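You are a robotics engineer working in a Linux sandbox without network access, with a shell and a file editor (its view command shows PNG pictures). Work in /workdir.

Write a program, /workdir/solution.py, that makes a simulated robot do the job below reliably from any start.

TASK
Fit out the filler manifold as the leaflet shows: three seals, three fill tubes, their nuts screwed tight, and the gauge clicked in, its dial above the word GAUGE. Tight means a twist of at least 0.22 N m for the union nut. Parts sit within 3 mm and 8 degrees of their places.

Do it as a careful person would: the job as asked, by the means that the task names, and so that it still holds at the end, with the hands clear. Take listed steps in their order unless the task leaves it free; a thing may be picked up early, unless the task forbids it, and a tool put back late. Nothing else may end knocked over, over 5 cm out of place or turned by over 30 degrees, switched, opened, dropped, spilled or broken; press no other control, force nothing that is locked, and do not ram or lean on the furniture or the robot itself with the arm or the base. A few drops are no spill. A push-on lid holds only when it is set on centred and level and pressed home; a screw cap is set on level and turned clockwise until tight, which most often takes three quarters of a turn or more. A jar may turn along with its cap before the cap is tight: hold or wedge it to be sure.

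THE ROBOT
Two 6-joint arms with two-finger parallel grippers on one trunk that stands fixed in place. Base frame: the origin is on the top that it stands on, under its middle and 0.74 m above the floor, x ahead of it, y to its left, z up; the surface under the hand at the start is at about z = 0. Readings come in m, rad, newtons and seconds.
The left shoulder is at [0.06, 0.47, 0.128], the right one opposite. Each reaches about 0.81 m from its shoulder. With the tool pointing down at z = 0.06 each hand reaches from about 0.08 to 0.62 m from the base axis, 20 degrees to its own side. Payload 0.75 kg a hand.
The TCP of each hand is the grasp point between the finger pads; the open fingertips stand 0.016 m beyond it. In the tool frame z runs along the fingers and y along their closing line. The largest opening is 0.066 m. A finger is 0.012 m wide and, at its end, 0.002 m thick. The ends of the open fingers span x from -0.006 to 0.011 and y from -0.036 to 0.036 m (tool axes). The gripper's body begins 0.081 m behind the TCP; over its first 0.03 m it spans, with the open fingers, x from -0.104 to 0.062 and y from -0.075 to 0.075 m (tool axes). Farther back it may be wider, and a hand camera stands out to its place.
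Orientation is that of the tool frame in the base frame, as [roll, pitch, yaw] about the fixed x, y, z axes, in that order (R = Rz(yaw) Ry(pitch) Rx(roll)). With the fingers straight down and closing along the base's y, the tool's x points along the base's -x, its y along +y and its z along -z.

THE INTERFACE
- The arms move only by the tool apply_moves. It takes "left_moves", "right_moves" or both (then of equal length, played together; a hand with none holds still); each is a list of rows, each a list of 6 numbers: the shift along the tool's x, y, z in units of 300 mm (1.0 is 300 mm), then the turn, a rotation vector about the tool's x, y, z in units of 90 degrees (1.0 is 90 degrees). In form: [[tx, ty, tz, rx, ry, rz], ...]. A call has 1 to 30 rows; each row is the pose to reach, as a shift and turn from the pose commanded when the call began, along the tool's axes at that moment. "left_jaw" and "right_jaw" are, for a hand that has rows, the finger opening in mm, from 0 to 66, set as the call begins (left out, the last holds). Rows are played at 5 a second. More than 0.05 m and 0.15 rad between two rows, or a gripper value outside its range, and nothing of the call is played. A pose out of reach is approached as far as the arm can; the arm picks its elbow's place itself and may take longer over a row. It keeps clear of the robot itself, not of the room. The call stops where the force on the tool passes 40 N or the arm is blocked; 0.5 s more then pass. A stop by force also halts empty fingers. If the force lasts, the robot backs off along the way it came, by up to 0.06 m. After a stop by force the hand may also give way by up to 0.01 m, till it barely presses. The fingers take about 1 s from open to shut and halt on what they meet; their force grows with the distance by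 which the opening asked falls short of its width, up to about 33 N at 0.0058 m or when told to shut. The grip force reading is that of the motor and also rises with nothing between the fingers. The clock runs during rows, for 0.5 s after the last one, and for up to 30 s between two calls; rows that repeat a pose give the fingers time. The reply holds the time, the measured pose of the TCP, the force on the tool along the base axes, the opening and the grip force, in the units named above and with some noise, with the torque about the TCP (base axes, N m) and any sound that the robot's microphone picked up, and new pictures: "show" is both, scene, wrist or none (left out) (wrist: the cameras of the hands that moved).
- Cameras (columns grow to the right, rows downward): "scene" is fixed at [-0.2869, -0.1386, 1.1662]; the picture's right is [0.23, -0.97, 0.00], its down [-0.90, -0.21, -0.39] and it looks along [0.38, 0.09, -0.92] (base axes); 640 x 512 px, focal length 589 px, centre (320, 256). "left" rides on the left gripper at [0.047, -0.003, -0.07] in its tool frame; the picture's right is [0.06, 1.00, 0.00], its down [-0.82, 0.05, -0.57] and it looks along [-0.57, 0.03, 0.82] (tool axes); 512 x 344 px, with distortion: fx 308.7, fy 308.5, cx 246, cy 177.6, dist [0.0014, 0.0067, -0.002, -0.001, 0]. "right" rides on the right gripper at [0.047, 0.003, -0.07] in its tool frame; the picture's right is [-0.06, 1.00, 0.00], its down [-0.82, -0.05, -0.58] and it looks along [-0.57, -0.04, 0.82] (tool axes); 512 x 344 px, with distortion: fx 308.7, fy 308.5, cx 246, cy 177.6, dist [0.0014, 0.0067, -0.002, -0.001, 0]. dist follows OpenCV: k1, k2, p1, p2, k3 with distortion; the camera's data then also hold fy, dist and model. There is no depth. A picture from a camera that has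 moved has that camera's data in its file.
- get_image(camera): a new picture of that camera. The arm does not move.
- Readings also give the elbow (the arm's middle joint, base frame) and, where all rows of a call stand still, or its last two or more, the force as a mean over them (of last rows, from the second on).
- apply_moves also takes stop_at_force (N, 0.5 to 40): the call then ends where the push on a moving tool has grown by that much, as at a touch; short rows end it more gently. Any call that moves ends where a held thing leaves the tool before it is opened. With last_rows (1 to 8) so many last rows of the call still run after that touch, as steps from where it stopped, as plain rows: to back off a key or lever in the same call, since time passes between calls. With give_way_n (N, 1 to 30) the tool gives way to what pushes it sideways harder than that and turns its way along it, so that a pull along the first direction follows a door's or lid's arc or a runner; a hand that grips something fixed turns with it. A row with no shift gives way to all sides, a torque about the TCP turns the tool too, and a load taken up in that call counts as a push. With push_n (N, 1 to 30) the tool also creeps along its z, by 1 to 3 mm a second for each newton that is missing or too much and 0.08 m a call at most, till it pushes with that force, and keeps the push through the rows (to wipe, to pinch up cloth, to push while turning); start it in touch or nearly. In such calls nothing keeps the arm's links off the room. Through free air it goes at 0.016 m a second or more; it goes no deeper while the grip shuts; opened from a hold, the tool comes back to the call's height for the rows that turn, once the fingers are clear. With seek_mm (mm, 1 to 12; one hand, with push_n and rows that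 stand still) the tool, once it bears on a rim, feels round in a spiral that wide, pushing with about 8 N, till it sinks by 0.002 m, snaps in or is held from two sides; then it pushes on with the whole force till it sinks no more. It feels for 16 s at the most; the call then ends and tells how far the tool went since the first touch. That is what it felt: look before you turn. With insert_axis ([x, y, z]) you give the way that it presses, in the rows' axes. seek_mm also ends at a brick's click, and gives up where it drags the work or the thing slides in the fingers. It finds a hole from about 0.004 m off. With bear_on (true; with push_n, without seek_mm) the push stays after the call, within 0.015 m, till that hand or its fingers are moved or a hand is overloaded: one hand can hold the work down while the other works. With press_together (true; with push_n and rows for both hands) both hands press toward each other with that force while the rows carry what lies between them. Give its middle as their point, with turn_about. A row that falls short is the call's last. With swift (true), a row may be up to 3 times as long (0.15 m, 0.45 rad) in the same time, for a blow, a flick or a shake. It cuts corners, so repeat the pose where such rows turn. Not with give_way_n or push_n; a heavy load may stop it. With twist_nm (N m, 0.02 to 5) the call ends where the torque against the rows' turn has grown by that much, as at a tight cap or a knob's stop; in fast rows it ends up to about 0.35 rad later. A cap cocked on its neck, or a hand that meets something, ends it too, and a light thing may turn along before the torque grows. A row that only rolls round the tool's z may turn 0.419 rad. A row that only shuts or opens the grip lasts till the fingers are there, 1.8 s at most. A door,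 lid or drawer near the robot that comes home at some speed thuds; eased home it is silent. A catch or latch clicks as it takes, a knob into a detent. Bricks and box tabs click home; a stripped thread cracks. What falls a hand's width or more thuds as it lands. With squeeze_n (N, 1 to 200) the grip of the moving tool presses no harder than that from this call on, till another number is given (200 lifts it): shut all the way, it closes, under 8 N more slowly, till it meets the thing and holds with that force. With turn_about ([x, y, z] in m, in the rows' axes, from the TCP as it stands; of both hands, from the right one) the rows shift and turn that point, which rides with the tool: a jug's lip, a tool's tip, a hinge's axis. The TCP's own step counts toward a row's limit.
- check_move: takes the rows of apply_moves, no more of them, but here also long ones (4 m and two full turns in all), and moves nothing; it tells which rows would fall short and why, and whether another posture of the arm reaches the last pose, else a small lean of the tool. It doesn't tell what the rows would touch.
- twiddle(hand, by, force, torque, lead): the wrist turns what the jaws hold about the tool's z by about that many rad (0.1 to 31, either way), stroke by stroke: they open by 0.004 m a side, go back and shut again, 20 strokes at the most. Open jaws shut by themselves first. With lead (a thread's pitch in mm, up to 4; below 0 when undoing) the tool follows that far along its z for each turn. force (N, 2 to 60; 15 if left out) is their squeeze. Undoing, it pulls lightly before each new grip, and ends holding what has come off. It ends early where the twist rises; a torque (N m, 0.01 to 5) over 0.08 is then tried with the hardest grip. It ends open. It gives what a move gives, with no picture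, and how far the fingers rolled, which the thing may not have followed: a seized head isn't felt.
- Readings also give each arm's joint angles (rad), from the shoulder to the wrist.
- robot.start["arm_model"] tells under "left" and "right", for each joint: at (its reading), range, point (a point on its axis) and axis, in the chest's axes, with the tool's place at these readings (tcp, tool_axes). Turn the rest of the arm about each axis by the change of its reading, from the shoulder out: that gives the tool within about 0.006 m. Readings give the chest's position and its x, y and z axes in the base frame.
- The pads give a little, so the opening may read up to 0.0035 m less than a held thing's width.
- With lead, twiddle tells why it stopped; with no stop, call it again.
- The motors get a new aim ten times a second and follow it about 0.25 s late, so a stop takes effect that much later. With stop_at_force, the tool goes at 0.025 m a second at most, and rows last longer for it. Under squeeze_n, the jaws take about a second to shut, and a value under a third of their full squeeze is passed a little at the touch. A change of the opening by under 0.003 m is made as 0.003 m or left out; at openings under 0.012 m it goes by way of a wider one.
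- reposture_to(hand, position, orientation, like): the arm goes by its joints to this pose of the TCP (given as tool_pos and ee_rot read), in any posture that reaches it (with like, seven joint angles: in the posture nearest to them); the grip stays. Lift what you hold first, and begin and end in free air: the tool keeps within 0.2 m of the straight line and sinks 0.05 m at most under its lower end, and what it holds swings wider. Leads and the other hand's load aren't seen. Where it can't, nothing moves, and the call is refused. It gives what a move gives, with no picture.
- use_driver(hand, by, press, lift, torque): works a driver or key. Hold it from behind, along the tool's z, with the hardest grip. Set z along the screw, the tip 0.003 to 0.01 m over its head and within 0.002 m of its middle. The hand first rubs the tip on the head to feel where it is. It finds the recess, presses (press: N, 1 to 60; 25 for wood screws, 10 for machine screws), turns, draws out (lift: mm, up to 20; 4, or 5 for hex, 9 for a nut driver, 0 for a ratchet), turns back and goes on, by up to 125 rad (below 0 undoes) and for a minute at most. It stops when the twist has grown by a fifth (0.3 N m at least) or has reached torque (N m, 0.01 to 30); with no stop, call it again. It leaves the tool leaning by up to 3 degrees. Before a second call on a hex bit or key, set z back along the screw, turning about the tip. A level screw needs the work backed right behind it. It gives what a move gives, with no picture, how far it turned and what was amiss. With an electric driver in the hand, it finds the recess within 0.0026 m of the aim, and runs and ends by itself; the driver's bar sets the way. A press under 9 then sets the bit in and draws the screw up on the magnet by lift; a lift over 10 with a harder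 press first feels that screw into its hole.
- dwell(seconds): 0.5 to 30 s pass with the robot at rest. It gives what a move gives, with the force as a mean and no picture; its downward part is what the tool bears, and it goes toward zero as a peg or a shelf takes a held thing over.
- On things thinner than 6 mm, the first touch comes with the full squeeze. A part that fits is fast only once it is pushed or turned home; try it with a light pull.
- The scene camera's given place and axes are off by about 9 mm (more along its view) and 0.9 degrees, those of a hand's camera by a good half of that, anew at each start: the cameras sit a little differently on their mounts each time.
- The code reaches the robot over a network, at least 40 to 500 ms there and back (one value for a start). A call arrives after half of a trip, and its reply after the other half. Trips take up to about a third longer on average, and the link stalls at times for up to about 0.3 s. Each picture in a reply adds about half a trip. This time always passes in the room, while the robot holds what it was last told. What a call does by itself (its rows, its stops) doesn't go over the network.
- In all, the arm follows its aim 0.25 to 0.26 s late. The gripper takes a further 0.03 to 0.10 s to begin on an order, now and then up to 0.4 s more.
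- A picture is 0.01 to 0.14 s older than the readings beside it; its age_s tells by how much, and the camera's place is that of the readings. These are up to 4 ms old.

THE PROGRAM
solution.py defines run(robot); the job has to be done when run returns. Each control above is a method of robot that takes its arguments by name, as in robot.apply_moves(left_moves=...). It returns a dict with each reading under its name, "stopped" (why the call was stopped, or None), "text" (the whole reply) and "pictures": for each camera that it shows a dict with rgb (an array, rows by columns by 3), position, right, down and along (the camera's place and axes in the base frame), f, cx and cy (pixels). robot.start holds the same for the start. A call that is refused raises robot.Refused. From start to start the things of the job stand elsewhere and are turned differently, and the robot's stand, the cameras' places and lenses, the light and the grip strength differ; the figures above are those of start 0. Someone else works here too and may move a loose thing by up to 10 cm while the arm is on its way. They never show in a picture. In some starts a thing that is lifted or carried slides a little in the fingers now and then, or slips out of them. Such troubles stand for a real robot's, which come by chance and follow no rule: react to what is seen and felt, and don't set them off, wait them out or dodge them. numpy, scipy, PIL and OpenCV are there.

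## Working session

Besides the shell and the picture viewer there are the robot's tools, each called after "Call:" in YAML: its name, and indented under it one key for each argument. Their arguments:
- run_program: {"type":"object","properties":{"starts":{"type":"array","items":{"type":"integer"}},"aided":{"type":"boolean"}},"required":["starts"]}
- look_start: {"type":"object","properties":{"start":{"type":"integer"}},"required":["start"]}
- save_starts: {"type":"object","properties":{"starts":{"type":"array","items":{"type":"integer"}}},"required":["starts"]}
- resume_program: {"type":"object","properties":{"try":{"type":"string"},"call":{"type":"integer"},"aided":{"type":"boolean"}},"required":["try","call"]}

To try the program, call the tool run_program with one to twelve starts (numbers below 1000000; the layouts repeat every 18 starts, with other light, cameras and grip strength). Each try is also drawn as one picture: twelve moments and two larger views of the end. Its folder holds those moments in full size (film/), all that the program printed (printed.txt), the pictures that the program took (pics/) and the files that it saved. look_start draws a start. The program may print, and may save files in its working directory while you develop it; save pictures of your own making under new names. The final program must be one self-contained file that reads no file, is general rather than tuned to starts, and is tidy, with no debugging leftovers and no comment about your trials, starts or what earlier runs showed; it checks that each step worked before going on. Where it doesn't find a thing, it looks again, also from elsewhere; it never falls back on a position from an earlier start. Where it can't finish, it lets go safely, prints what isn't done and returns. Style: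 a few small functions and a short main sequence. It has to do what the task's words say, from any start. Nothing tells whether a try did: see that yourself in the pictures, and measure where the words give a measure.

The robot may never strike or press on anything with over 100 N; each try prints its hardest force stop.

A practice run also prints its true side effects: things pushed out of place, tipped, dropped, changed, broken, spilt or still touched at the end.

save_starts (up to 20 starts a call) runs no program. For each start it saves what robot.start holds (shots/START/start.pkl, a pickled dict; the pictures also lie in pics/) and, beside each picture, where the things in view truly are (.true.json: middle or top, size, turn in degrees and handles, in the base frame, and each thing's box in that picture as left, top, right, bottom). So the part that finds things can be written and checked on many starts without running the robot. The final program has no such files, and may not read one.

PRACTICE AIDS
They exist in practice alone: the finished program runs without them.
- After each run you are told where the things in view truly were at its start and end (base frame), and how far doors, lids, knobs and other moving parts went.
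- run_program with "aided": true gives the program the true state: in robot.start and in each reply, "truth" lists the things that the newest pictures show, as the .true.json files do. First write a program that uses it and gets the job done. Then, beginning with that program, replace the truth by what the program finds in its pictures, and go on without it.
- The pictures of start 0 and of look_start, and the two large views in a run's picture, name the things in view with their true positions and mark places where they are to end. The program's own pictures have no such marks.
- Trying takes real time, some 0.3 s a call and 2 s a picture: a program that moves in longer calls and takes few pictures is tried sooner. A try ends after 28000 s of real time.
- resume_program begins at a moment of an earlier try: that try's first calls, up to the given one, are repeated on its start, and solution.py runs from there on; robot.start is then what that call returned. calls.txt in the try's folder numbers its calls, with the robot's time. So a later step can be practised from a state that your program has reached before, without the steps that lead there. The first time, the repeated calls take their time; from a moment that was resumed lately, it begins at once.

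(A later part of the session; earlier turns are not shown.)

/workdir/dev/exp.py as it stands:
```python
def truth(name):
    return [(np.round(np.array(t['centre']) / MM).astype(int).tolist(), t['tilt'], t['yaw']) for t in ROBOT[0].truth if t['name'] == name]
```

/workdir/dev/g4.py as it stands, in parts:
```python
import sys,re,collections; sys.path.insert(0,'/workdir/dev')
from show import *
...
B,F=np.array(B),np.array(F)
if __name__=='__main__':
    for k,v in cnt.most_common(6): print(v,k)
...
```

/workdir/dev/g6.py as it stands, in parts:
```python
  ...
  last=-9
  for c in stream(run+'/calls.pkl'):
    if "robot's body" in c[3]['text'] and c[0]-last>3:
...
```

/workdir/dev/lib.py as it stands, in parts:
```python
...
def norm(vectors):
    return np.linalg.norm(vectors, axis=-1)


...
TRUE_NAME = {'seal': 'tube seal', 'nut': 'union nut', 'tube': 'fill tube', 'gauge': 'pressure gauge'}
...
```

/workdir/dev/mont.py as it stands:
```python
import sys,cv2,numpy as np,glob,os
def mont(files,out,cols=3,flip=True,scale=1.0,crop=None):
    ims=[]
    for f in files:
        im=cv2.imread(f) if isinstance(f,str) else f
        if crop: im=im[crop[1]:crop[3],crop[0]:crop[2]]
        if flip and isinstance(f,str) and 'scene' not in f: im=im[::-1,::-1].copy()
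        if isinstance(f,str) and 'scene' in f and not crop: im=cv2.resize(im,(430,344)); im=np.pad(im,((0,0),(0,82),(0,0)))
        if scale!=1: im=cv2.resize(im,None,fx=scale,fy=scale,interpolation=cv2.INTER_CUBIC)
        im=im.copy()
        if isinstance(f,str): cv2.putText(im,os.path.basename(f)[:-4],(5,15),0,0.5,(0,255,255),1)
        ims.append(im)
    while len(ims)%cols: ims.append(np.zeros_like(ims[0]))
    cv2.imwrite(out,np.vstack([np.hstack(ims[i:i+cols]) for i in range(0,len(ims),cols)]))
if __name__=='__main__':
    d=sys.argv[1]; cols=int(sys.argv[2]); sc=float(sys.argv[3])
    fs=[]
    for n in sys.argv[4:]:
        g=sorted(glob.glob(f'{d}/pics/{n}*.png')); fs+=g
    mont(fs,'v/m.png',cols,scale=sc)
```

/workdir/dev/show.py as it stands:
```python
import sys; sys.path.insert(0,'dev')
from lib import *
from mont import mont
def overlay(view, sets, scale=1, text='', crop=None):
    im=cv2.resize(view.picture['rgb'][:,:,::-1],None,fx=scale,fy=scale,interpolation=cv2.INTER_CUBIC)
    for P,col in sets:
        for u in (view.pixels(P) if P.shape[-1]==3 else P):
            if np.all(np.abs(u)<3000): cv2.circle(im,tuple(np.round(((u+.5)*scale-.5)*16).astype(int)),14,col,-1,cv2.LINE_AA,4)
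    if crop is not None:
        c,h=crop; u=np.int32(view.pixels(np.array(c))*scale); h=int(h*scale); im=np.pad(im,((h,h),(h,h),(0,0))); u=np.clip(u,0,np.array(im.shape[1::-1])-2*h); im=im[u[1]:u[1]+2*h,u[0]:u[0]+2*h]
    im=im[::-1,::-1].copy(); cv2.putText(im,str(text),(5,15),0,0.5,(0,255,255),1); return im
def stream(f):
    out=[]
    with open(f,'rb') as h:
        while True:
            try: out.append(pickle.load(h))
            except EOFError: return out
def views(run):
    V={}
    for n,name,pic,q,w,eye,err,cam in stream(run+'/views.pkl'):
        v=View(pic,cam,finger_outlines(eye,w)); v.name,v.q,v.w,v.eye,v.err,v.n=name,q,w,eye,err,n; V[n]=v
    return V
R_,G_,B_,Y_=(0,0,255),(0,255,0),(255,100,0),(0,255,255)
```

```bash
cd /workdir; for r in runs/031*; do echo "## $r"; grep -E "toss|TROUBLE|again|Error|  File" $r/notes.txt | cut -c1-130 | head -24; done
```

```text
## runs/031_start36
[51] toss nut 0.022
[54] again nut 0.0 0.381 [ 0. -0.  0.  0. -0.  0.]
[54] TROUBLE the nut is not where it was
[56] toss nut 0.126
[57] again nut 1.0 1.0 [ 0.202 -0.572 -0.359  0.     0.     0.   ]
[58] again nut 0.9737 0.9714 [-0.097  0.339 -0.237 -0.     0.    -0.   ]
[79] toss seal 0.013
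[80] again seal 1.0 1.0 [ 0.416 -0.903  0.551  0.    -0.    -0.   ]
[80] TROUBLE something is in the way of the seal
[82] toss tube 0.012
[85] again tube 0.9167 1 [ 1.002 -0.789 -0.115  0.     0.    -0.   ]
[86] again tube 0.8611 1 [-0.113  0.059  0.017 -0.    -0.     0.   ]
[111] again gauge 1.0 0.8 [  1.017   1.799   1.032   3.61  -22.    -51.869]
[112] again gauge 0.9821 0.8 [ 0.138  0.243  0.167 11.6   -2.009 -1.322]
[130] toss gauge 0.099
[132] again gauge 0.9762 1 [-4.177 -2.965 -1.946 -4.676 -2.935 -0.217]
[133] again gauge 0.9231 1 [ 0.274  0.033  0.292 -1.077  1.884  0.244]
## runs/031_start37
[56] toss nut 0.022
[59] again nut 0.9459 0.9962 [-0.187 -0.282 -0.125 -0.     0.     0.   ]
[60] again nut 0.9459 0.983 [-0.262  0.091 -0.473 -0.     0.     0.   ]
[64] TROUBLE the left arm was held up: stopped in row 6 (left hand): the held thing left the tool; the commanded pose is now the m
[66] toss nut 0.126
[71] again nut 0.9737 0.9048 [ 0.213 -0.868 -0.264 -0.     0.    -0.   ]
[72] again nut 0.9474 0.9048 [ 0.064 -0.124 -0.117 -0.    -0.    -0.   ]
[94] toss seal 0.013
[98] again seal 1.0 1.0 [-0.641  0.351  0.175 -0.     0.     0.   ]
[99] again seal 1.0 1.0 [-0.085 -0.026  0.651  0.    -0.    -0.   ]
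[118] toss tube 0.012
[120] again tube 0.9167 1 [-0.103  0.722 -0.209 -0.     0.     0.   ]
[121] again tube 0.8889 1 [ 0.15   0.262 -0.217 -0.     0.     0.   ]
[148] again gauge 0.8529 0.6444 [  -1.019    1.172    1.407 -106.984  -14.616   88.425]
[149] again gauge 0.6905 0.7257 [  0.176  -0.005   0.334 -13.291 -30.448 -30.704]
[163] again gauge 0.9091 0.8333 [  1.293  -0.096   2.081 -33.09  -10.572  -6.457]
[164] again gauge 0.8571 0.8 [  0.454   0.323   0.044  14.598 -40.96   -8.001]
[181] toss gauge 0.087
[183] again gauge 0.9111 1 [-4.128 -1.1   -0.324 16.997 -0.277 -0.328]
[184] again gauge 0.8182 1 [  0.348  -0.091  -1.195 -38.646  36.226  -1.001]
## runs/031_start40
[48] toss nut 0.022
[52] again nut 0.9737 1.0 [ 0.108 -0.085  0.651 -0.     0.     0.   ]
[53] again nut 0.9487 1.0 [-0.093 -0.125 -0.218 -0.     0.     0.   ]
[73] toss nut 0.126
[77] again nut 0.9737 1.0 [ 1.265  0.39  -0.366  0.     0.     0.   ]
[78] again nut 0.9474 0.9714 [ 0.398  0.137 -0.123  0.     0.     0.   ]
[96] toss seal 0.013
[99] again seal 1.0 1.0 [ 0.855 -0.482  1.14   0.    -0.    -0.   ]
[100] again seal 1.0 1.0 [-0.263  0.107  0.694 -0.     0.    -0.   ]
  File "solution.py", line 1657, in run
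  File "solution.py", line 1717, in run
    try: photos(station, toss(station, part(), *rest))
  File "solution.py", line 1692, in toss
  File "solution.py", line 1152, in plan_carry
ValueError: attempt to get argmax of an empty sequence
## runs/031_start44
[50] toss nut 0.022
[53] again nut 0.9737 1.0 [-0.129 -0.572 -0.585  0.    -0.     0.   ]
[54] again nut 0.9211 1.0 [-0.067 -0.039  0.162 -0.    -0.     0.   ]
[72] toss nut 0.126
[75] again nut 1.0 1.0 [-0.713  0.42  -0.043 -0.     0.    -0.   ]
[76] again nut 1.0 1.0 [-0.185 -0.18  -0.288 -0.     0.     0.   ]
[102] toss seal 0.013
[105] again seal 1.0 1.0 [ 1.107 -0.061  0.481 -0.     0.    -0.   ]
[106] again seal 0.9773 1.0 [-0.214 -0.042  0.502 -0.     0.    -0.   ]
[128] toss tube 0.012
[131] again tube 0.8889 1 [-0.031 -1.284 -0.219  0.     0.     0.   ]
[132] again tube 0.9167 1 [-0.218  0.203 -0.093 -0.    -0.    -0.   ]
[152] toss gauge 0.095
[156] again gauge 0.0 0.4444 [ 0.  0. -0. -0.  0. -0.]
  File "solution.py", line 1657, in run
  File "solution.py", line 1724, in run
    photos(station, toss(station, of(GAUGE)[0], LYING_GAUGE, rot(Y * -140 * DEG), 0.012 * Z, 0.035))
  File "solution.py", line 1696, in toss
  File "solution.py", line 1238, in take
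    if look_again(station, part, self.hold, view) < 0.006:
  File "solution.py", line 1671, in look_again
    moved = _look_again(station, part, hold, view)
  File "solution.py", line 1194, in look_again
```

```bash
cd /workdir; cat > dev/ph.py <<'E'
import sys,glob,re; sys.path.insert(0,'/workdir/dev')
from show import *
def photos(pref='031'):
    for run in sorted(glob.glob('runs/%s_*'%pref)):
        V=views(run); C={c[0]:c[3].get('truth') for c in stream(run+'/calls.pkl')}; name=None
        for l in open(run+'/notes.txt'):
            if '] toss' in l: name=l.split()[2]
            if 'PHOTO' in l:
                n=int(l[1:l.index(']')]); c=np.array(list(map(float,l[l.rindex('[')+1:l.rindex(']')].split())))
                ts=[t for t in C[n] if t['name']==TRUE_NAME[name] and t['centre'][2]<.04]
                t=min(ts,key=lambda t:norm(t['centre']-c)) if ts else None
                if t and norm(t['centre']-c)<.2: yield run,n,name,V[n],t
if __name__=='__main__':
    ims=[]
    for run,n,name,v,t in photos():
        if name in sys.argv[1:]:
            d=norm(v.camera[:3,3]-t['centre']); half=dict(nut=.032,seal=.025,gauge=.06,tube=.1)[name]*308/d
            im=overlay(v,[],min(100/half,5),'',crop=(t['centre'],half)); im=cv2.resize(im,(200,200)); cv2.putText(im,'%s %d t%d'%(run[-2:],n,t['tilt']),(3,12),0,.45,(0,255,255),1); ims.append(im)
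    mont(ims,'v/m.png',8)
E
python3 dev/ph.py nut
```

```text
(no output)
```

View /workdir/v/m.png

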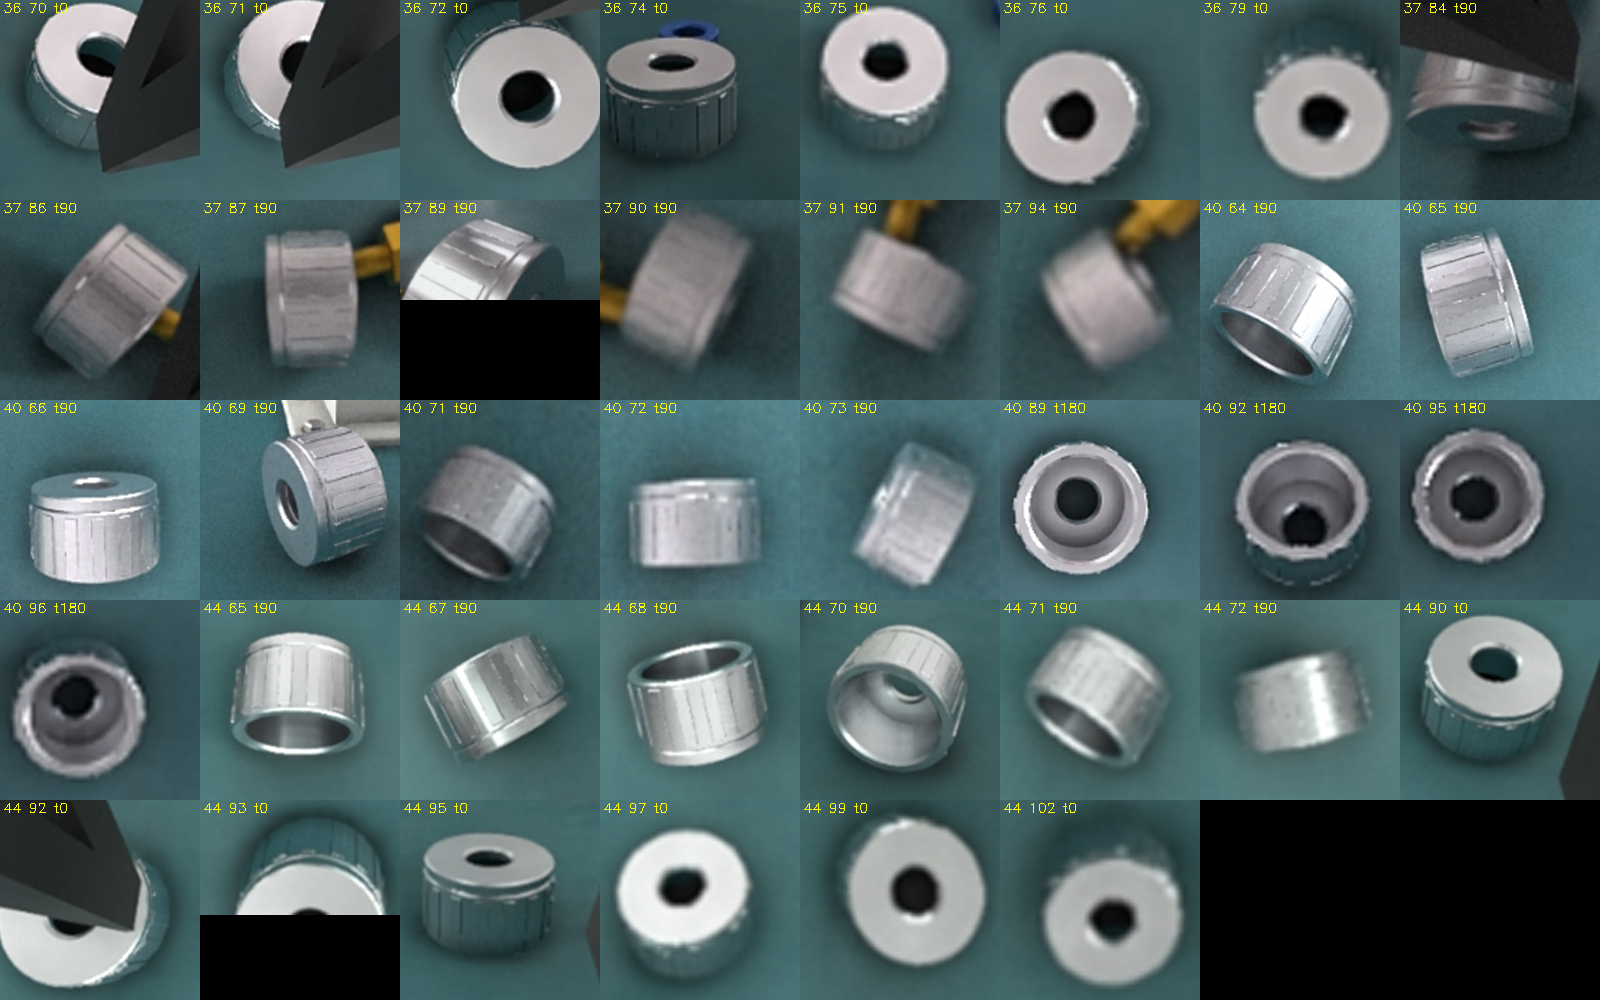

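```bash
cd /workdir; python3 dev/ph.py gauge tube seal
```

```text
(no output)
```

View /workdir/v/m.png

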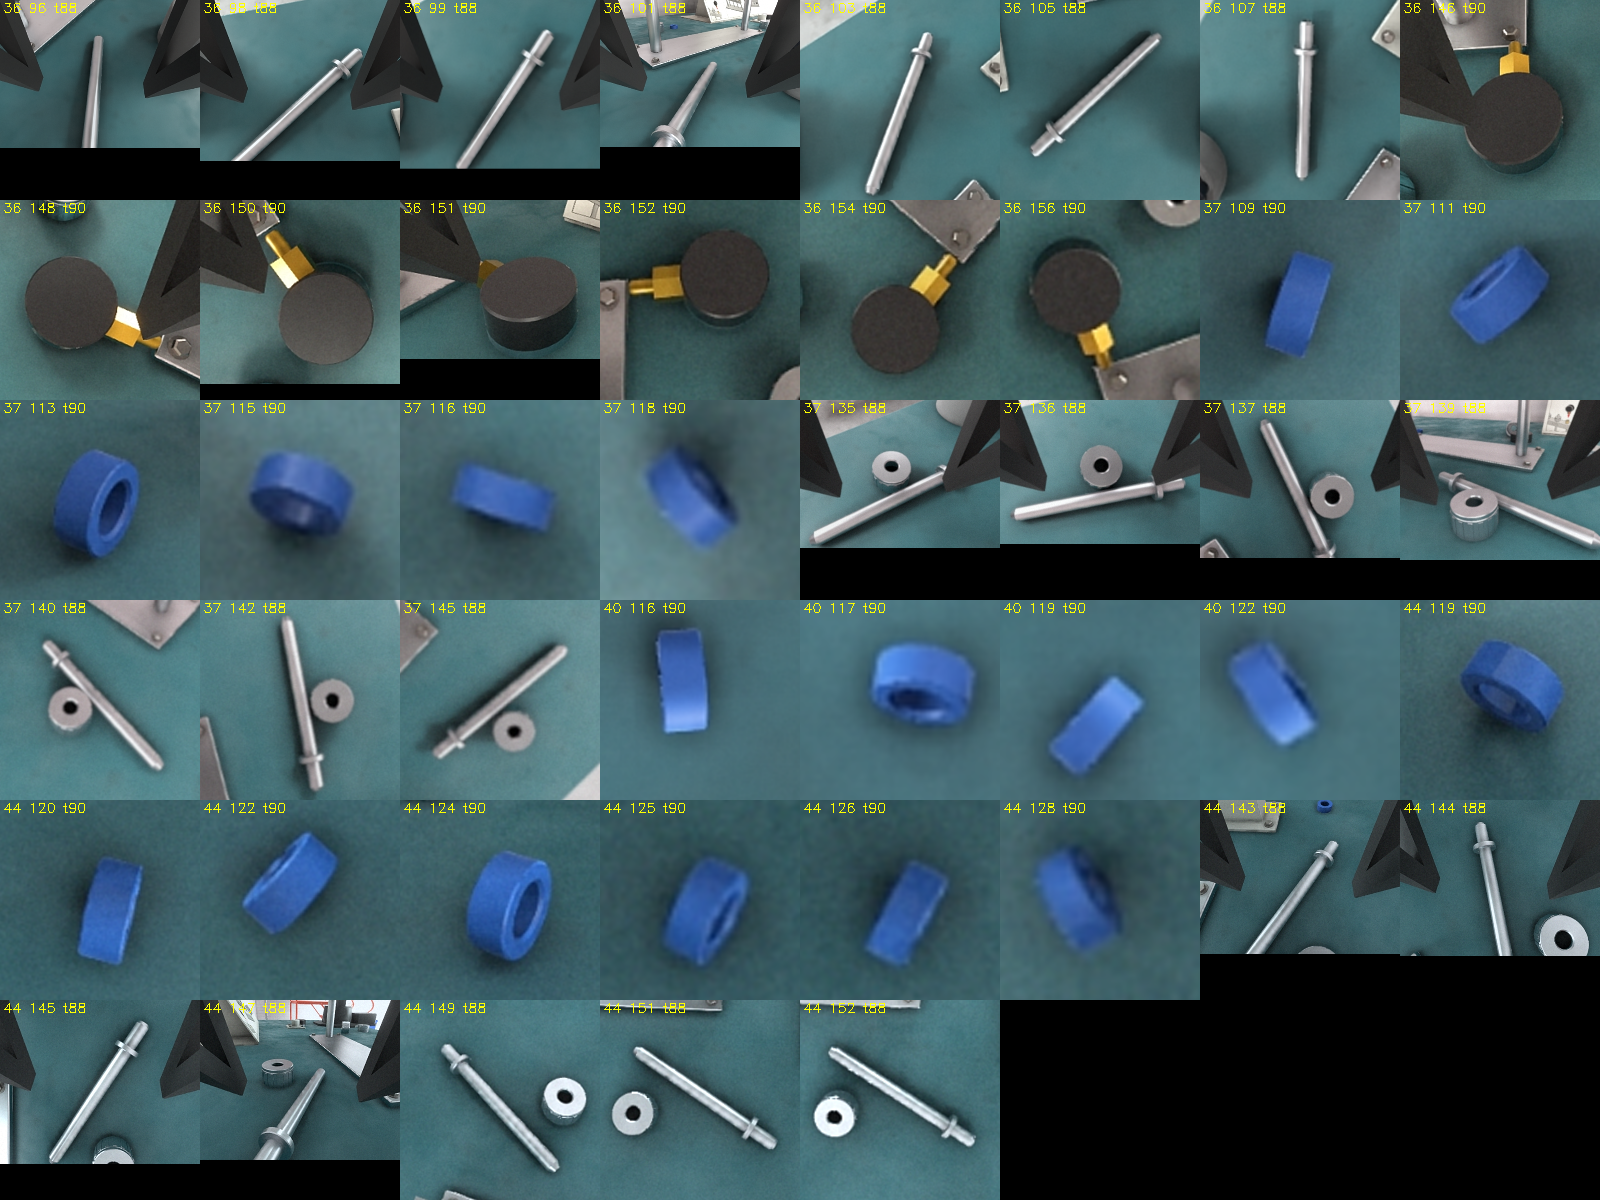

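```bash
cd /workdir && ls && wc -l src/*.py && cat dev/build.sh && cat dev/full.py && cat dev/hook.py
```

```text
__pycache__
dev
pics
runs
shots
solution.py
src
start0
v
  186 src/a_space.py
  205 src/b_arm.py
  240 src/c_vision.py
  165 src/d_models.py
  159 src/e_calib.py
  113 src/f_survey.py
  329 src/g_handle.py
  201 src/h_job.py
 1598 total
#!/bin/bash
# build.sh NAME [RUN STEP]
cd /workdir; cat src/*.py dev/hook.py > dev/lib.py; cat dev/lib.py dev/exp.py dev/$1.py > solution.py
if [ -n "$2" ]; then echo "RESUME = ('../$2/s$3.ck', $3)" >> solution.py; grep -h "CHECKPOINT s$3\$" runs/$2/notes.txt; else echo "RESUME = None" >> solution.py; fi
python3 -m py_compile solution.py && wc -l solution.py
python3 dev/names.py
@harness
def run(robot):
    station, first = Station(robot), 0
    if RESUME:
        station, first = restore(robot, RESUME[0]), RESUME[1]
    for k, (name, step, *details) in list(enumerate(STEPS))[first:]:
        note('=====', name)
        try:
            attempt(station, step, *details)
        except Trouble as trouble:
            print('Not done:', name, trouble)
            break
        checkpoint(station, 's%d' % (k + 1))
    for arm in station.arms:
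        station.take_turn(arm)
# ---- development harness
import pickle, sys, time, os, traceback
np.set_printoptions(precision=3, suppress=True, linewidth=200)
_log = open('notes.txt', 'w') if __name__ != 'lib' else sys.stdout
ROBOT = [None]
def note(*a):
    a = [round(float(x), 4) if isinstance(x, (float, np.floating)) else x for x in a]
    print('[%s]' % (ROBOT[0].n if ROBOT[0] else ''), *a, file=_log, flush=True)
class Proxy:
    def __init__(s, robot, n=0):
        s.robot, s.n, s.start, s.Refused = robot, n, robot.start, robot.Refused
    def __getattr__(s, name):
        if name.startswith('__'): raise AttributeError(name)
        def call(**kw):
            r = getattr(s.robot, name)(**kw); s.n += 1
            if r.get('truth'): s.truth = r['truth']
            extra = [l for l in r['text'].split('\n') if not l.startswith(('t:', 'left', 'right', 'chest', 'stops so far'))]
            if extra or r['stopped']: note(name, 'TEXT', extra, r['stopped'])
            with open('calls.pkl', 'ab') as f: pickle.dump((s.n, name, kw, r), f)
            return r
        return call
VIEWS = []
_view = Arm.view
def _logged_view(self):
    v = _view(self)
    with open('views.pkl', 'ab') as f: pickle.dump((ROBOT[0].n, self.name, v.picture, self.q, self.width, self.eye, self.errors, v.camera), f)
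    return v
Arm.view = _logged_view
def freeze(x):
    if isinstance(x, Model): return {'__model': x.name}
    if isinstance(x, Seat): return {'__seat': freeze(list(x))}
    if callable(x): return {'__edges': [manifold_edges, RACK.edges, STAND.edges, seal_top_edges].index(x)}
    if isinstance(x, (list, tuple)): return type(x)(freeze(y) for y in x)
    if type(x).__name__ in ('Arm', 'Station', 'Part'): return {'__cls': type(x).__name__, **{k: freeze(v) for k, v in vars(x).items() if k not in ('robot', 'reply', 'left', 'right', 'busy')}}
    return x
def thaw(x, robot):
    if isinstance(x, dict) and '__model' in x: return [m for m in (SEAL, NUT, TUBE, GAUGE) if m.name == x['__model']][0]
    if isinstance(x, dict) and '__seat' in x: return Seat(*thaw(x['__seat'], robot))
    if isinstance(x, dict) and '__edges' in x: return [manifold_edges, RACK.edges, STAND.edges, seal_top_edges][x['__edges']]
    if isinstance(x, (list, tuple)): return type(x)(thaw(y, robot) for y in x)
    if isinstance(x, dict) and '__cls' in x:
        o = object.__new__(globals()[x['__cls']]); vars(o).update({k: thaw(v, robot) for k, v in x.items() if k != '__cls'})
        if x['__cls'] == 'Arm': o.robot = robot; o.reply = robot.start if robot else None; vars(o).pop('lag', 0); o.heard = ''; '011' in CK[0] and o.forget_aim()
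        if x['__cls'] == 'Station': o.left, o.right = o.arms; vars(o).setdefault('lost', None); vars(o).setdefault('mishaps', []); o.busy = o.left
        if x['__cls'] == 'Part': vars(o).setdefault('seat', None); vars(o).setdefault('turned', 0)
        return o
    return x
def checkpoint(station, name):
    pickle.dump((ROBOT[0].n, freeze(station)), open(name + '.ck', 'wb')); note('CHECKPOINT', name)
CK = ['']
def restore(robot, path):
    CK[0] = path
    n, s = pickle.load(open(path, 'rb'))
    if robot: robot.n = n
    return thaw(s, robot)
def harness(main):
    def run(robot):
        ROBOT[0] = robot = Proxy(robot); t = time.time()
        try: main(robot)
        except Exception: note(traceback.format_exc()); print(traceback.format_exc()[-160:])
        note('real', time.time() - t, 'cpu', time.process_time())
    return run

TRUE_NAME = {'seal': 'tube seal', 'nut': 'union nut', 'tube': 'fill tube', 'gauge': 'pressure gauge'}
CENTRE = {'seal': (0, 0, .005), 'nut': (0, 0, .012), 'tube': (0, 0, .0825), 'gauge': (.0145, 0, .012)}
OFFSET = [np.zeros(3)]
def nearest_truth(model, T):
    c = apply(T, np.array([CENTRE[model.name]]))[0]
    ts = [t for t in getattr(ROBOT[0], 'truth', []) if t['name'] == TRUE_NAME[model.name]]
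    return (min(ts, key=lambda t: norm(t['centre'] - c)), c) if ts else (None, c)
_look_again = look_again
def look_again(station, part, hold, view):
    moved = _look_again(station, part, hold, view)
    t, c = nearest_truth(part.model, part.pose)
    if t: OFFSET[0] = c - t['centre']
    return moved
def true_in_hand(arm, part, held):
    t, c = nearest_truth(part.model, arm.tool() @ held)
    return t and ((arm.tool()[:3, :3].T @ (t['centre'] + OFFSET[0] - c) / MM).round(1), t['tilt'])
def keep(arm, part, held):
    with open('held.pkl', 'ab') as f: pickle.dump((ROBOT[0].n, part.model.name, held), f)
    return ''
def true_of(part):
    t, c = nearest_truth(part.model, part.pose)
    return t and (t['centre'], t['tilt'], t['yaw'])
```

```bash
cd /workdir && cat src/a_space.py src/b_arm.py
```

```text
"""Fits out the filler manifold: three seals, three fill tubes, three union nuts and the gauge.

Each arm calibrates itself on the manifold with its hand camera. Things are found by matching models
to those pictures, and paths are planned round them. Lengths are in m and angles in rad, in the base
frame; the tables of part dimensions are in mm.
"""
import collections
import contextlib
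import functools
import itertools

import cv2
import numpy as np
from scipy.optimize import least_squares
from scipy.sparse.csgraph import dijkstra
from scipy.spatial.transform import Rotation

MM = 1e-3
DEG = np.pi / 180
X, Y, Z = np.eye(3)
RANDOM = np.random.default_rng(0)


class Trouble(Exception):
    """A step did not work."""


# ---------------------------------------------------------------- poses and solids

def rot(vector):
    vector = np.asarray(vector, float)
    return Rotation.from_rotvec(vector.reshape(-1, 3)).as_matrix().reshape(vector.shape + (3,))


def turn_of(T):
    return Rotation.from_matrix(T[..., :3, :3].reshape(-1, 3, 3)).as_rotvec().reshape(T.shape[:-2] + (3,))


def pose(place=(0, 0, 0), axes=np.eye(3)):
    place = np.asarray(place, float)
    T = np.zeros(np.broadcast_shapes(place.shape[:-1], axes.shape[:-2]) + (4, 4))
    T[..., :3, :3], T[..., :3, 3], T[..., 3, 3] = axes, place, 1
    return T


def flat_pose(x, y, yaw=0.0):
    x, y, yaw = np.broadcast_arrays(x, y, yaw)
    return pose(np.stack([x, y, 0 * x], -1), rot(yaw[..., None] * Z))


def from_twist(twist):
    return pose(twist[..., :3], rot(twist[..., 3:]))


def to_twist(T):
    return np.concatenate([T[..., :3, 3], turn_of(T)], -1)


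def inv(T):
    return np.linalg.inv(T)


def apply(T, points):
    return points @ np.swapaxes(T[..., :3, :3], -1, -2) + T[..., None, :3, 3]


def norm(vectors):
    return np.linalg.norm(vectors, axis=-1)


def grid(*axes):
    return np.stack(np.meshgrid(*axes, indexing='ij'), -1).reshape(-1, len(axes))


def box(xs, ys, zs):
    """A solid is its frame and its half sizes with a rounding radius; this one from limits in mm."""
    limits = np.array([xs, ys, zs]) * MM
    return pose(limits.mean(1)), np.r_[np.ptp(limits, axis=1) / 2, 0]


def rod(a, b, radius):
    """A cylinder between two points, all in mm."""
    a, b = np.array(a) * MM, np.array(b) * MM
    axes = Rotation.align_vectors([b - a], [Z])[0].as_matrix()
    return pose((a + b) / 2, axes), np.array([0, 0, norm(b - a) / 2, radius * MM])


def placed(T, solids):
    return [(T @ frame, size) for frame, size in solids]


def distance(points, solids):
    """Signed distance from each point to the nearest solid."""
    def join(a, b):
        return np.hypot(np.maximum(a, 0), np.maximum(b, 0)) + np.minimum(np.maximum(a, b), 0)

    flat = points.reshape(-1, 3).T.astype(np.float32)
    nearest = np.full(flat.shape[1], np.inf, np.float32)
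    for frame, size in solids:
        frame, size = frame.astype(np.float32), size.astype(np.float32)
        x, y, z = np.abs(frame[:3, :3].T @ (flat - frame[:3, 3:])) - size[:3, None]
        nearest = np.minimum(nearest, join(join(x, y) - size[3], z))
    return nearest.reshape(points.shape[:-1])


def in_sight(eye, points, solids):
    way = eye - points
    steps = np.geomspace(0.004, 0.3, 28)
    steps = np.minimum(steps / norm(way)[:, None], 1)
    return distance(points[:, None] + steps[..., None] * way[:, None], solids).min(1) > -0.3 * MM


# ---------------------------------------------------------------- kinematics

UPPER_ARM = np.array([0.05955, 0, 0.3])
FOREARM = 0.3
HAND = 0.1997
WRIST_TO_TOOL = rot(Y * np.pi / 2)
JOINT_LOW = np.array([-2.6, -1.3, 0.45, -2.4, 0.25, -3.0])
JOINT_HIGH = np.array([2.6, 1.18, 3.0, 2.4, 2.15, 3.0])

# Spreads of what the calibration finds: joint zeros, give under load, the foot's pose and the tool's mount.
ERROR_SPREAD = np.r_[[0.05] * 6, [0.005] * 4, [0.006] * 3, 0.008, 0.008, 1e-6, [0.001] * 3, [0.005] * 3]


def shoulder(side):
    return np.array([0.06, 0.47 * side, 0.128])


def chain(q, side):
    """The tool's pose and each joint's point and axis, for joint angles q (side: left 1, right -1)."""
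    links = [shoulder(side), 0 * X, UPPER_ARM, FOREARM * X, 0 * X, 0 * X]
    local = np.array([-side * Z, Y, Y, -side * X, Y, -side * X])
    turns = rot((q - [0, 0, np.pi / 2, 0, 0, 0])[..., None] * local)
    R, p = np.broadcast_to(np.eye(3), q.shape[:-1] + (3, 3)), 0
    points, axes = [], []
    for j in range(6):
        p = p + R @ links[j]
        points.append(p)
        axes.append(R @ local[j])
        R = R @ turns[..., j, :, :]
    R = R @ WRIST_TO_TOOL
    return pose(p + HAND * R[..., 2], R), np.stack(points, -2), np.stack(axes, -2)


def solve_chain(T, side):
    """Joint angles for tool poses, elbow up; a pose beyond reach gives an elbow out of range."""
    x, y, z = np.moveaxis(T[..., :3, 3] - HAND * T[..., :3, 2] - shoulder(side), -1, 0)
    upper, kink = norm(UPPER_ARM), np.arctan2(UPPER_ARM[0], UPPER_ARM[2])
    bend = np.arccos(np.clip((x * x + y * y + z * z - upper ** 2 - FOREARM ** 2) / (2 * upper * FOREARM), -1, 1))
    lean = np.arctan2(np.hypot(x, y), z) - np.arctan2(FOREARM * np.sin(bend), upper + FOREARM * np.cos(bend))
    heading = np.arctan2(y, x)
    forearm = rot(heading[..., None] * Z) @ rot((lean + bend - np.pi / 2)[..., None] * Y)
    M = np.swapaxes(forearm, -1, -2) @ T[..., :3, :3] @ WRIST_TO_TOOL.T
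    return np.stack([-side * heading, lean - kink, bend + kink, -side * np.arctan2(M[..., 1, 0], -M[..., 2, 0]),
                     np.arccos(np.clip(M[..., 0, 0], -1, 1)), -side * np.arctan2(M[..., 0, 1], M[..., 0, 2])], -1)


def gravity_torque(q, side):
    tool, points, axes = chain(q, side)
    hand = apply(tool, np.array([[-0.015, 0, -0.1]]))[..., 0, :]
    torque = np.zeros(q.shape)
    for joints, weight, centre in ((2, 9, points[..., 2, :]), (3, 6, points[..., 4, :]), (5, 7, hand)):
        torque[..., :joints] += (np.cross(centre[..., None, :] - points, -weight * Z) * axes).sum(-1)[..., :joints]
    return torque


def joint_errors(q, side, errors):
    """How far the joints truly lie from their readings."""
    return errors[:6] + np.r_[0, errors[6:10], 0] * gravity_torque(q, side)


def foot_error(side, errors):
    return pose(shoulder(side)) @ from_twist(errors[10:16]) @ pose(-shoulder(side))


def true_pose(q, side, errors):
    return foot_error(side, errors) @ chain(q + joint_errors(q, side, errors), side)[0] @ from_twist(errors[16:])


def tool_axes(yaw, pitch=0.0):
    """Fingers down and the camera toward yaw; pitch then swings the fingertips toward the camera's side."""
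    yaw, pitch = np.broadcast_arrays(yaw, pitch)
    return rot(yaw[..., None] * Z) @ rot(-pitch[..., None] * Y) @ np.diag([1.0, -1, -1])


# ---------------------------------------------------------------- the arm

OPEN = 0.066

# Balls (x, y, z, radius) in the tool frame; a finger's y counts from its pad.
FINGER_BALLS = MM * np.array([
    (1, 1.5, 13, 3), (6.5, 1.5, 13, 3), (-1, 3, 4, 4.5), (7, 4, 4, 5), (-6, 6, -10, 7), (7, 8, -10, 8),
    (-11, 9, -28, 10), (11, 11, -28, 11), (-12, 12, -52, 14), (12, 12, -52, 14)])
HAND_BALLS = MM * np.array([
    (-80, 0, -113, 33), (0, -58, -90, 23), (0, 58, -90, 23), (52, 0, -84, 18), (0, -30, -90, 23), (0, 0, -90, 23),
    (0, 30, -90, 23), (-45, 0, -125, 22), (0, 0, -125, 36), (0, 0, -160, 34), (0, 0, -200, 38)])
NO_BALLS = np.zeros((0, 4))

# How far a joint trails its command: by gravity (per N m), by friction, and by friction that grows with gravity.
SAG = MM * np.array([0, 2.5, 2.3, 13, 2, 0])
FRICTION = MM * np.array([2.2, 3.8, 8, 2.8, 3.5, 2.7])
LOADED_FRICTION = MM * np.array([0, 1.5, 0, 0, 0, 0])
STIFFNESS = np.array([43, 265, 227, 10.4, 37, 10.4])


class Arm:
    """One arm: its readings, its calibration, and moves that allow for the friction of its joints."""

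    def __init__(self, robot, name):
        self.robot, self.name, self.side = robot, name, 1 if name == 'left' else -1
        self.errors = np.zeros(len(ERROR_SPREAD))
        self.sightings, self.pictures = [], []
        self.load, self.heard = NO_BALLS, ''
        self.read(robot.start)
        self.eye = inv(chain(self.q, self.side)[0]) @ camera_pose(robot.start['pictures'][name])
        self.forget_aim()

    def read(self, reply):
        axes = Rotation.from_euler('xyz', reply[self.name + '_ee_rot']).as_matrix()
        self.q = solve_chain(pose(reply[self.name + '_tool_pos'], axes), self.side)
        self.width = reply[self.name + '_grip_width']
        self.reply = reply
        self.heard += str(reply.get('heard', ''))

    def lag(self, q, way):
        """Command minus reading of joints at q that last moved this way (from -1 to 1)."""
        torque = gravity_torque(q, self.side)
        return way * (FRICTION + LOADED_FRICTION * np.abs(torque)) - SAG * torque

    def forget_aim(self):
        """After a move of the robot's own, the command is known only from the readings."""
        self.aim = self.q + self.lag(self.q, 0)

    def tool(self, q=None):
        return true_pose(self.q if q is None else q, self.side, self.errors)

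    def joints(self, T):
        """The readings at which the tool truly has these poses."""
        q = solve_chain(inv(foot_error(self.side, self.errors)) @ T @ inv(from_twist(self.errors[16:])), self.side)
        q = q - joint_errors(q - self.errors[:6], self.side, self.errors)
        q[..., 5] = (q[..., 5] + np.pi) % (2 * np.pi) - np.pi
        return q

    def slack(self, q):
        """How far the nearest joint is from its limit."""
        both = np.stack([q, q + self.errors[:6]])
        return np.minimum(both - JOINT_LOW, JOINT_HIGH - both).min((0, -1))

    def solids(self):
        _, points, _ = chain(self.q + self.errors[:6], self.side)
        return [rod(points[1] / MM, points[2] / MM, 50), rod(points[2] / MM, points[4] / MM, 50),
                *placed(self.tool(), [box((-104, 70), (-80, 80), (-240, 16))])]

    def clearance(self, q, solids, width=None, load=None):
        """The least gap between the arm, with what it holds, and the solids or the arm itself."""
        finger = FINGER_BALLS + [0, (self.width if width is None else width) / 2, 0, 0]
        balls = np.vstack([HAND_BALLS, finger, finger * [1, -1, 1, 1], self.load if load is None else load])
        points = apply(foot_error(self.side, self.errors), chain(q + self.errors[:6], self.side)[1])
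        hand = apply(self.tool(q), balls[:, :3])
        share = np.array([0, 0.2, 0.4, 0.6, 0.8])[:, None]
        elbow = points[..., 2:3, :]
        links = np.concatenate([elbow + share * (points[..., 4:5, :] - elbow),
                                elbow + share[1:3] * (points[..., 1:2, :] - elbow)], -2)
        radii = np.array([0.05, 0.04, 0.035, 0.035, 0.032, 0.045, 0.045])
        own = norm(hand[..., :4, None, :] - links[..., None, :, :]) - balls[:4, 3:] - radii
        gaps = distance(np.concatenate([hand, links[..., :6, :]], -2), solids) - np.r_[balls[:, 3], radii[:6]]
        return np.minimum(gaps.min(-1), own.min((-1, -2)) + 0.01)

    def send(self, aims, jaw=None, **options):
        """Plays commanded joint angles, one row each."""
        if jaw is not None:
            options[self.name + '_jaw'] = float(jaw / MM)
        for first in range(0, len(aims), 20):
            part = aims[first:first + 20]
            steps = inv(chain(self.aim, self.side)[0]) @ chain(part, self.side)[0]
            rows = to_twist(steps) / np.repeat([0.3, np.pi / 2], 3)
            shown = options if first + 20 >= len(aims) else {**options, 'show': 'none'}
            self.read(self.robot.apply_moves(**{self.name + '_moves': rows.tolist()}, **shown))
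            self.aim = part[-1]
            if self.reply['stopped'] or np.abs(self.aim - self.q).max() > 0.2:
                self.aim = self.q
                raise Trouble(f"the {self.name} arm was held up: {self.reply['stopped'] or 'out of reach'}")
            if 'out of reach' in self.reply['text']:
                self.forget_aim()

    def follow(self, path, rest=1, push=None, point=0 * X, **options):
        """Moves through joint readings; each joint's command leads by the lag that it has to overcome.

        With push, the move may end in touch, and the point that rides with the tool bears down with that force.
        """
        steps = np.diff(np.vstack([self.q, path]), axis=0)
        aims = path + self.lag(path, np.clip(steps * len(path) / (2 * MM), -1, 1))
        aims -= (push or 0) * self.jacobian(point)[2] / STIFFNESS
        self.send(np.vstack([aims] + [aims[-1]] * rest), **options)
        if push is None:
            self.aim = self.aim - 0.5 * np.clip(path[-1] - self.q, -0.012, 0.012)

    def jacobian(self, point):
        _, points, axes = chain(self.q + self.errors[:6], self.side)
        return np.hstack([np.cross(axes, apply(self.tool(), point[None]) - points), axes]).T

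    def nudge(self, goal, point=0 * X, **options):
        """A fine move of a point that rides with the tool; it spares the elbow, and gives up some tilt for that."""
        weights = np.array([1, 1, 0.5, 0.04, 0.04, 0.02])
        wanted = weights * np.r_[-self.miss(goal, point), turn_of(goal @ inv(self.tool()))]
        slopes = weights[:, None] * self.jacobian(point)
        damping = np.array([0.02, 0.02, 0.02 if np.abs(self.joints(goal) - self.q)[2] > 0.018 else 1, 0.04, 0.02, 0.02])
        step = np.linalg.solve(slopes.T @ slopes + np.diag(damping ** 2), slopes.T @ wanted)
        self.follow((self.q + step)[None], point=point, **options)

    def hold(self, rows, **options):
        self.send(np.tile(self.aim, (rows, 1)), **options)

    def line(self, start, goal, step):
        """Joint readings along the straight way between two tool poses."""
        shift, turn = goal[:3, 3] - start[:3, 3], turn_of(goal @ inv(start))
        count = int(max(norm(shift) / step, norm(turn) / (4 * step))) + 1
        share = np.arange(1, count + 1)[:, None] / count
        return self.joints(pose(start[:3, 3] + share * shift, rot(share * turn) @ start[:3, :3]))

    def glide(self, goal, step=0.012, **options):
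        path = self.line(self.tool(), goal, step)
        if self.slack(path).min() < -0.035:
            raise Trouble(f'the {self.name} arm cannot reach there')
        self.follow(path, **options)

    def miss(self, goal, point=0 * X):
        """Where a point that rides with the tool is, less where it would be with the tool at the goal."""
        return (self.tool() - goal)[:3] @ np.r_[point, 1]

    def settle(self, goal, point=0 * X, within=0.5 * MM, tries=8):
        for k in range(tries):
            self.nudge(goal, point)
            if norm(self.miss(goal, point) * [1, 1, 0.3]) < within:
                break
        note('settle', k + 1, self.miss(goal, point) / MM)
        if norm(self.miss(goal, point)) > 5 * MM:
            raise Trouble(f'the {self.name} arm fell short')

    def travel(self, goal, solids, step=0.035, **options):
        """Goes to joint readings by a way that keeps clear of the solids."""
        corners = find_way(self, goal, solids)
        path = []
        for a, b in zip(corners, corners[1:]):
            tools = chain(np.linspace(a, b, 21), self.side)[0]
            moves = to_twist(inv(tools[:-1]) @ tools[1:])
            rows = 20 * max(norm(moves[:, :3]).max() / step, norm(moves[:, 3:]).max() / 0.115)
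            path.extend(np.linspace(a, b, int(max(rows, np.abs(b - a).max() / 0.15)) + 2)[1:])
            path.append(b)
        self.follow(np.array(path[:-1]), **options)

    def view(self):
        return View(self.reply['pictures'][self.name], self.tool() @ self.eye, finger_outlines(self.eye, self.width))


def find_way(arm, goal, solids, margin=0.022):
    """Corners of a free way in joint space: a lazy search through random postures."""
    ends = np.array([arm.q, goal])
    room = arm.clearance(ends, solids) - 0.002

    def free(a, b):
        q = np.linspace(a, b, int(norm((b - a) * weights) / 0.012) + 3)
        wanted = (room + 0.12 * norm((q[:, None] - ends) * weights)).min(1)
        return np.all(arm.clearance(q, solids) > np.minimum(wanted, margin))

    weights = np.array([0.5, 0.5, 0.4, 0.2, 0.2, 0.1])
    if free(*ends):
        return ends
    anchors = np.vstack([ends, ends * [1, 0, 0, 0, 0, 1] + [0, -0.7, 1.9, 0, 1.3, 0]])
    for spread in (0.2, 0.35, 0.6):
        nodes = RANDOM.dirichlet([0.4, 0.4, 0.2, 0.2], 500) @ anchors + RANDOM.normal(0, spread, (500, 6)) * RANDOM.random((500, 1))
        nodes = np.vstack([ends, nodes[(arm.slack(nodes) > 0) & (arm.clearance(nodes, solids) > margin)][:120]])
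        cost = norm((nodes[:, None] - nodes) * weights) + 0.03
        checked = {}
        for _ in range(500):
            after = dijkstra(cost, indices=1, return_predecessors=True)[1]
            if after[0] < 0:
                break
            way = [0]
            while way[-1] != 1:
                way.append(after[way[-1]])
            for a, b in zip(way, way[1:]):
                if not checked.get((a, b)) and not checked.setdefault((a, b), free(nodes[a], nodes[b])):
                    cost[a, b] = cost[b, a] = 0
                    break
            else:
                return nodes[way]
    raise Trouble(f'the {arm.name} arm has no free way')
```

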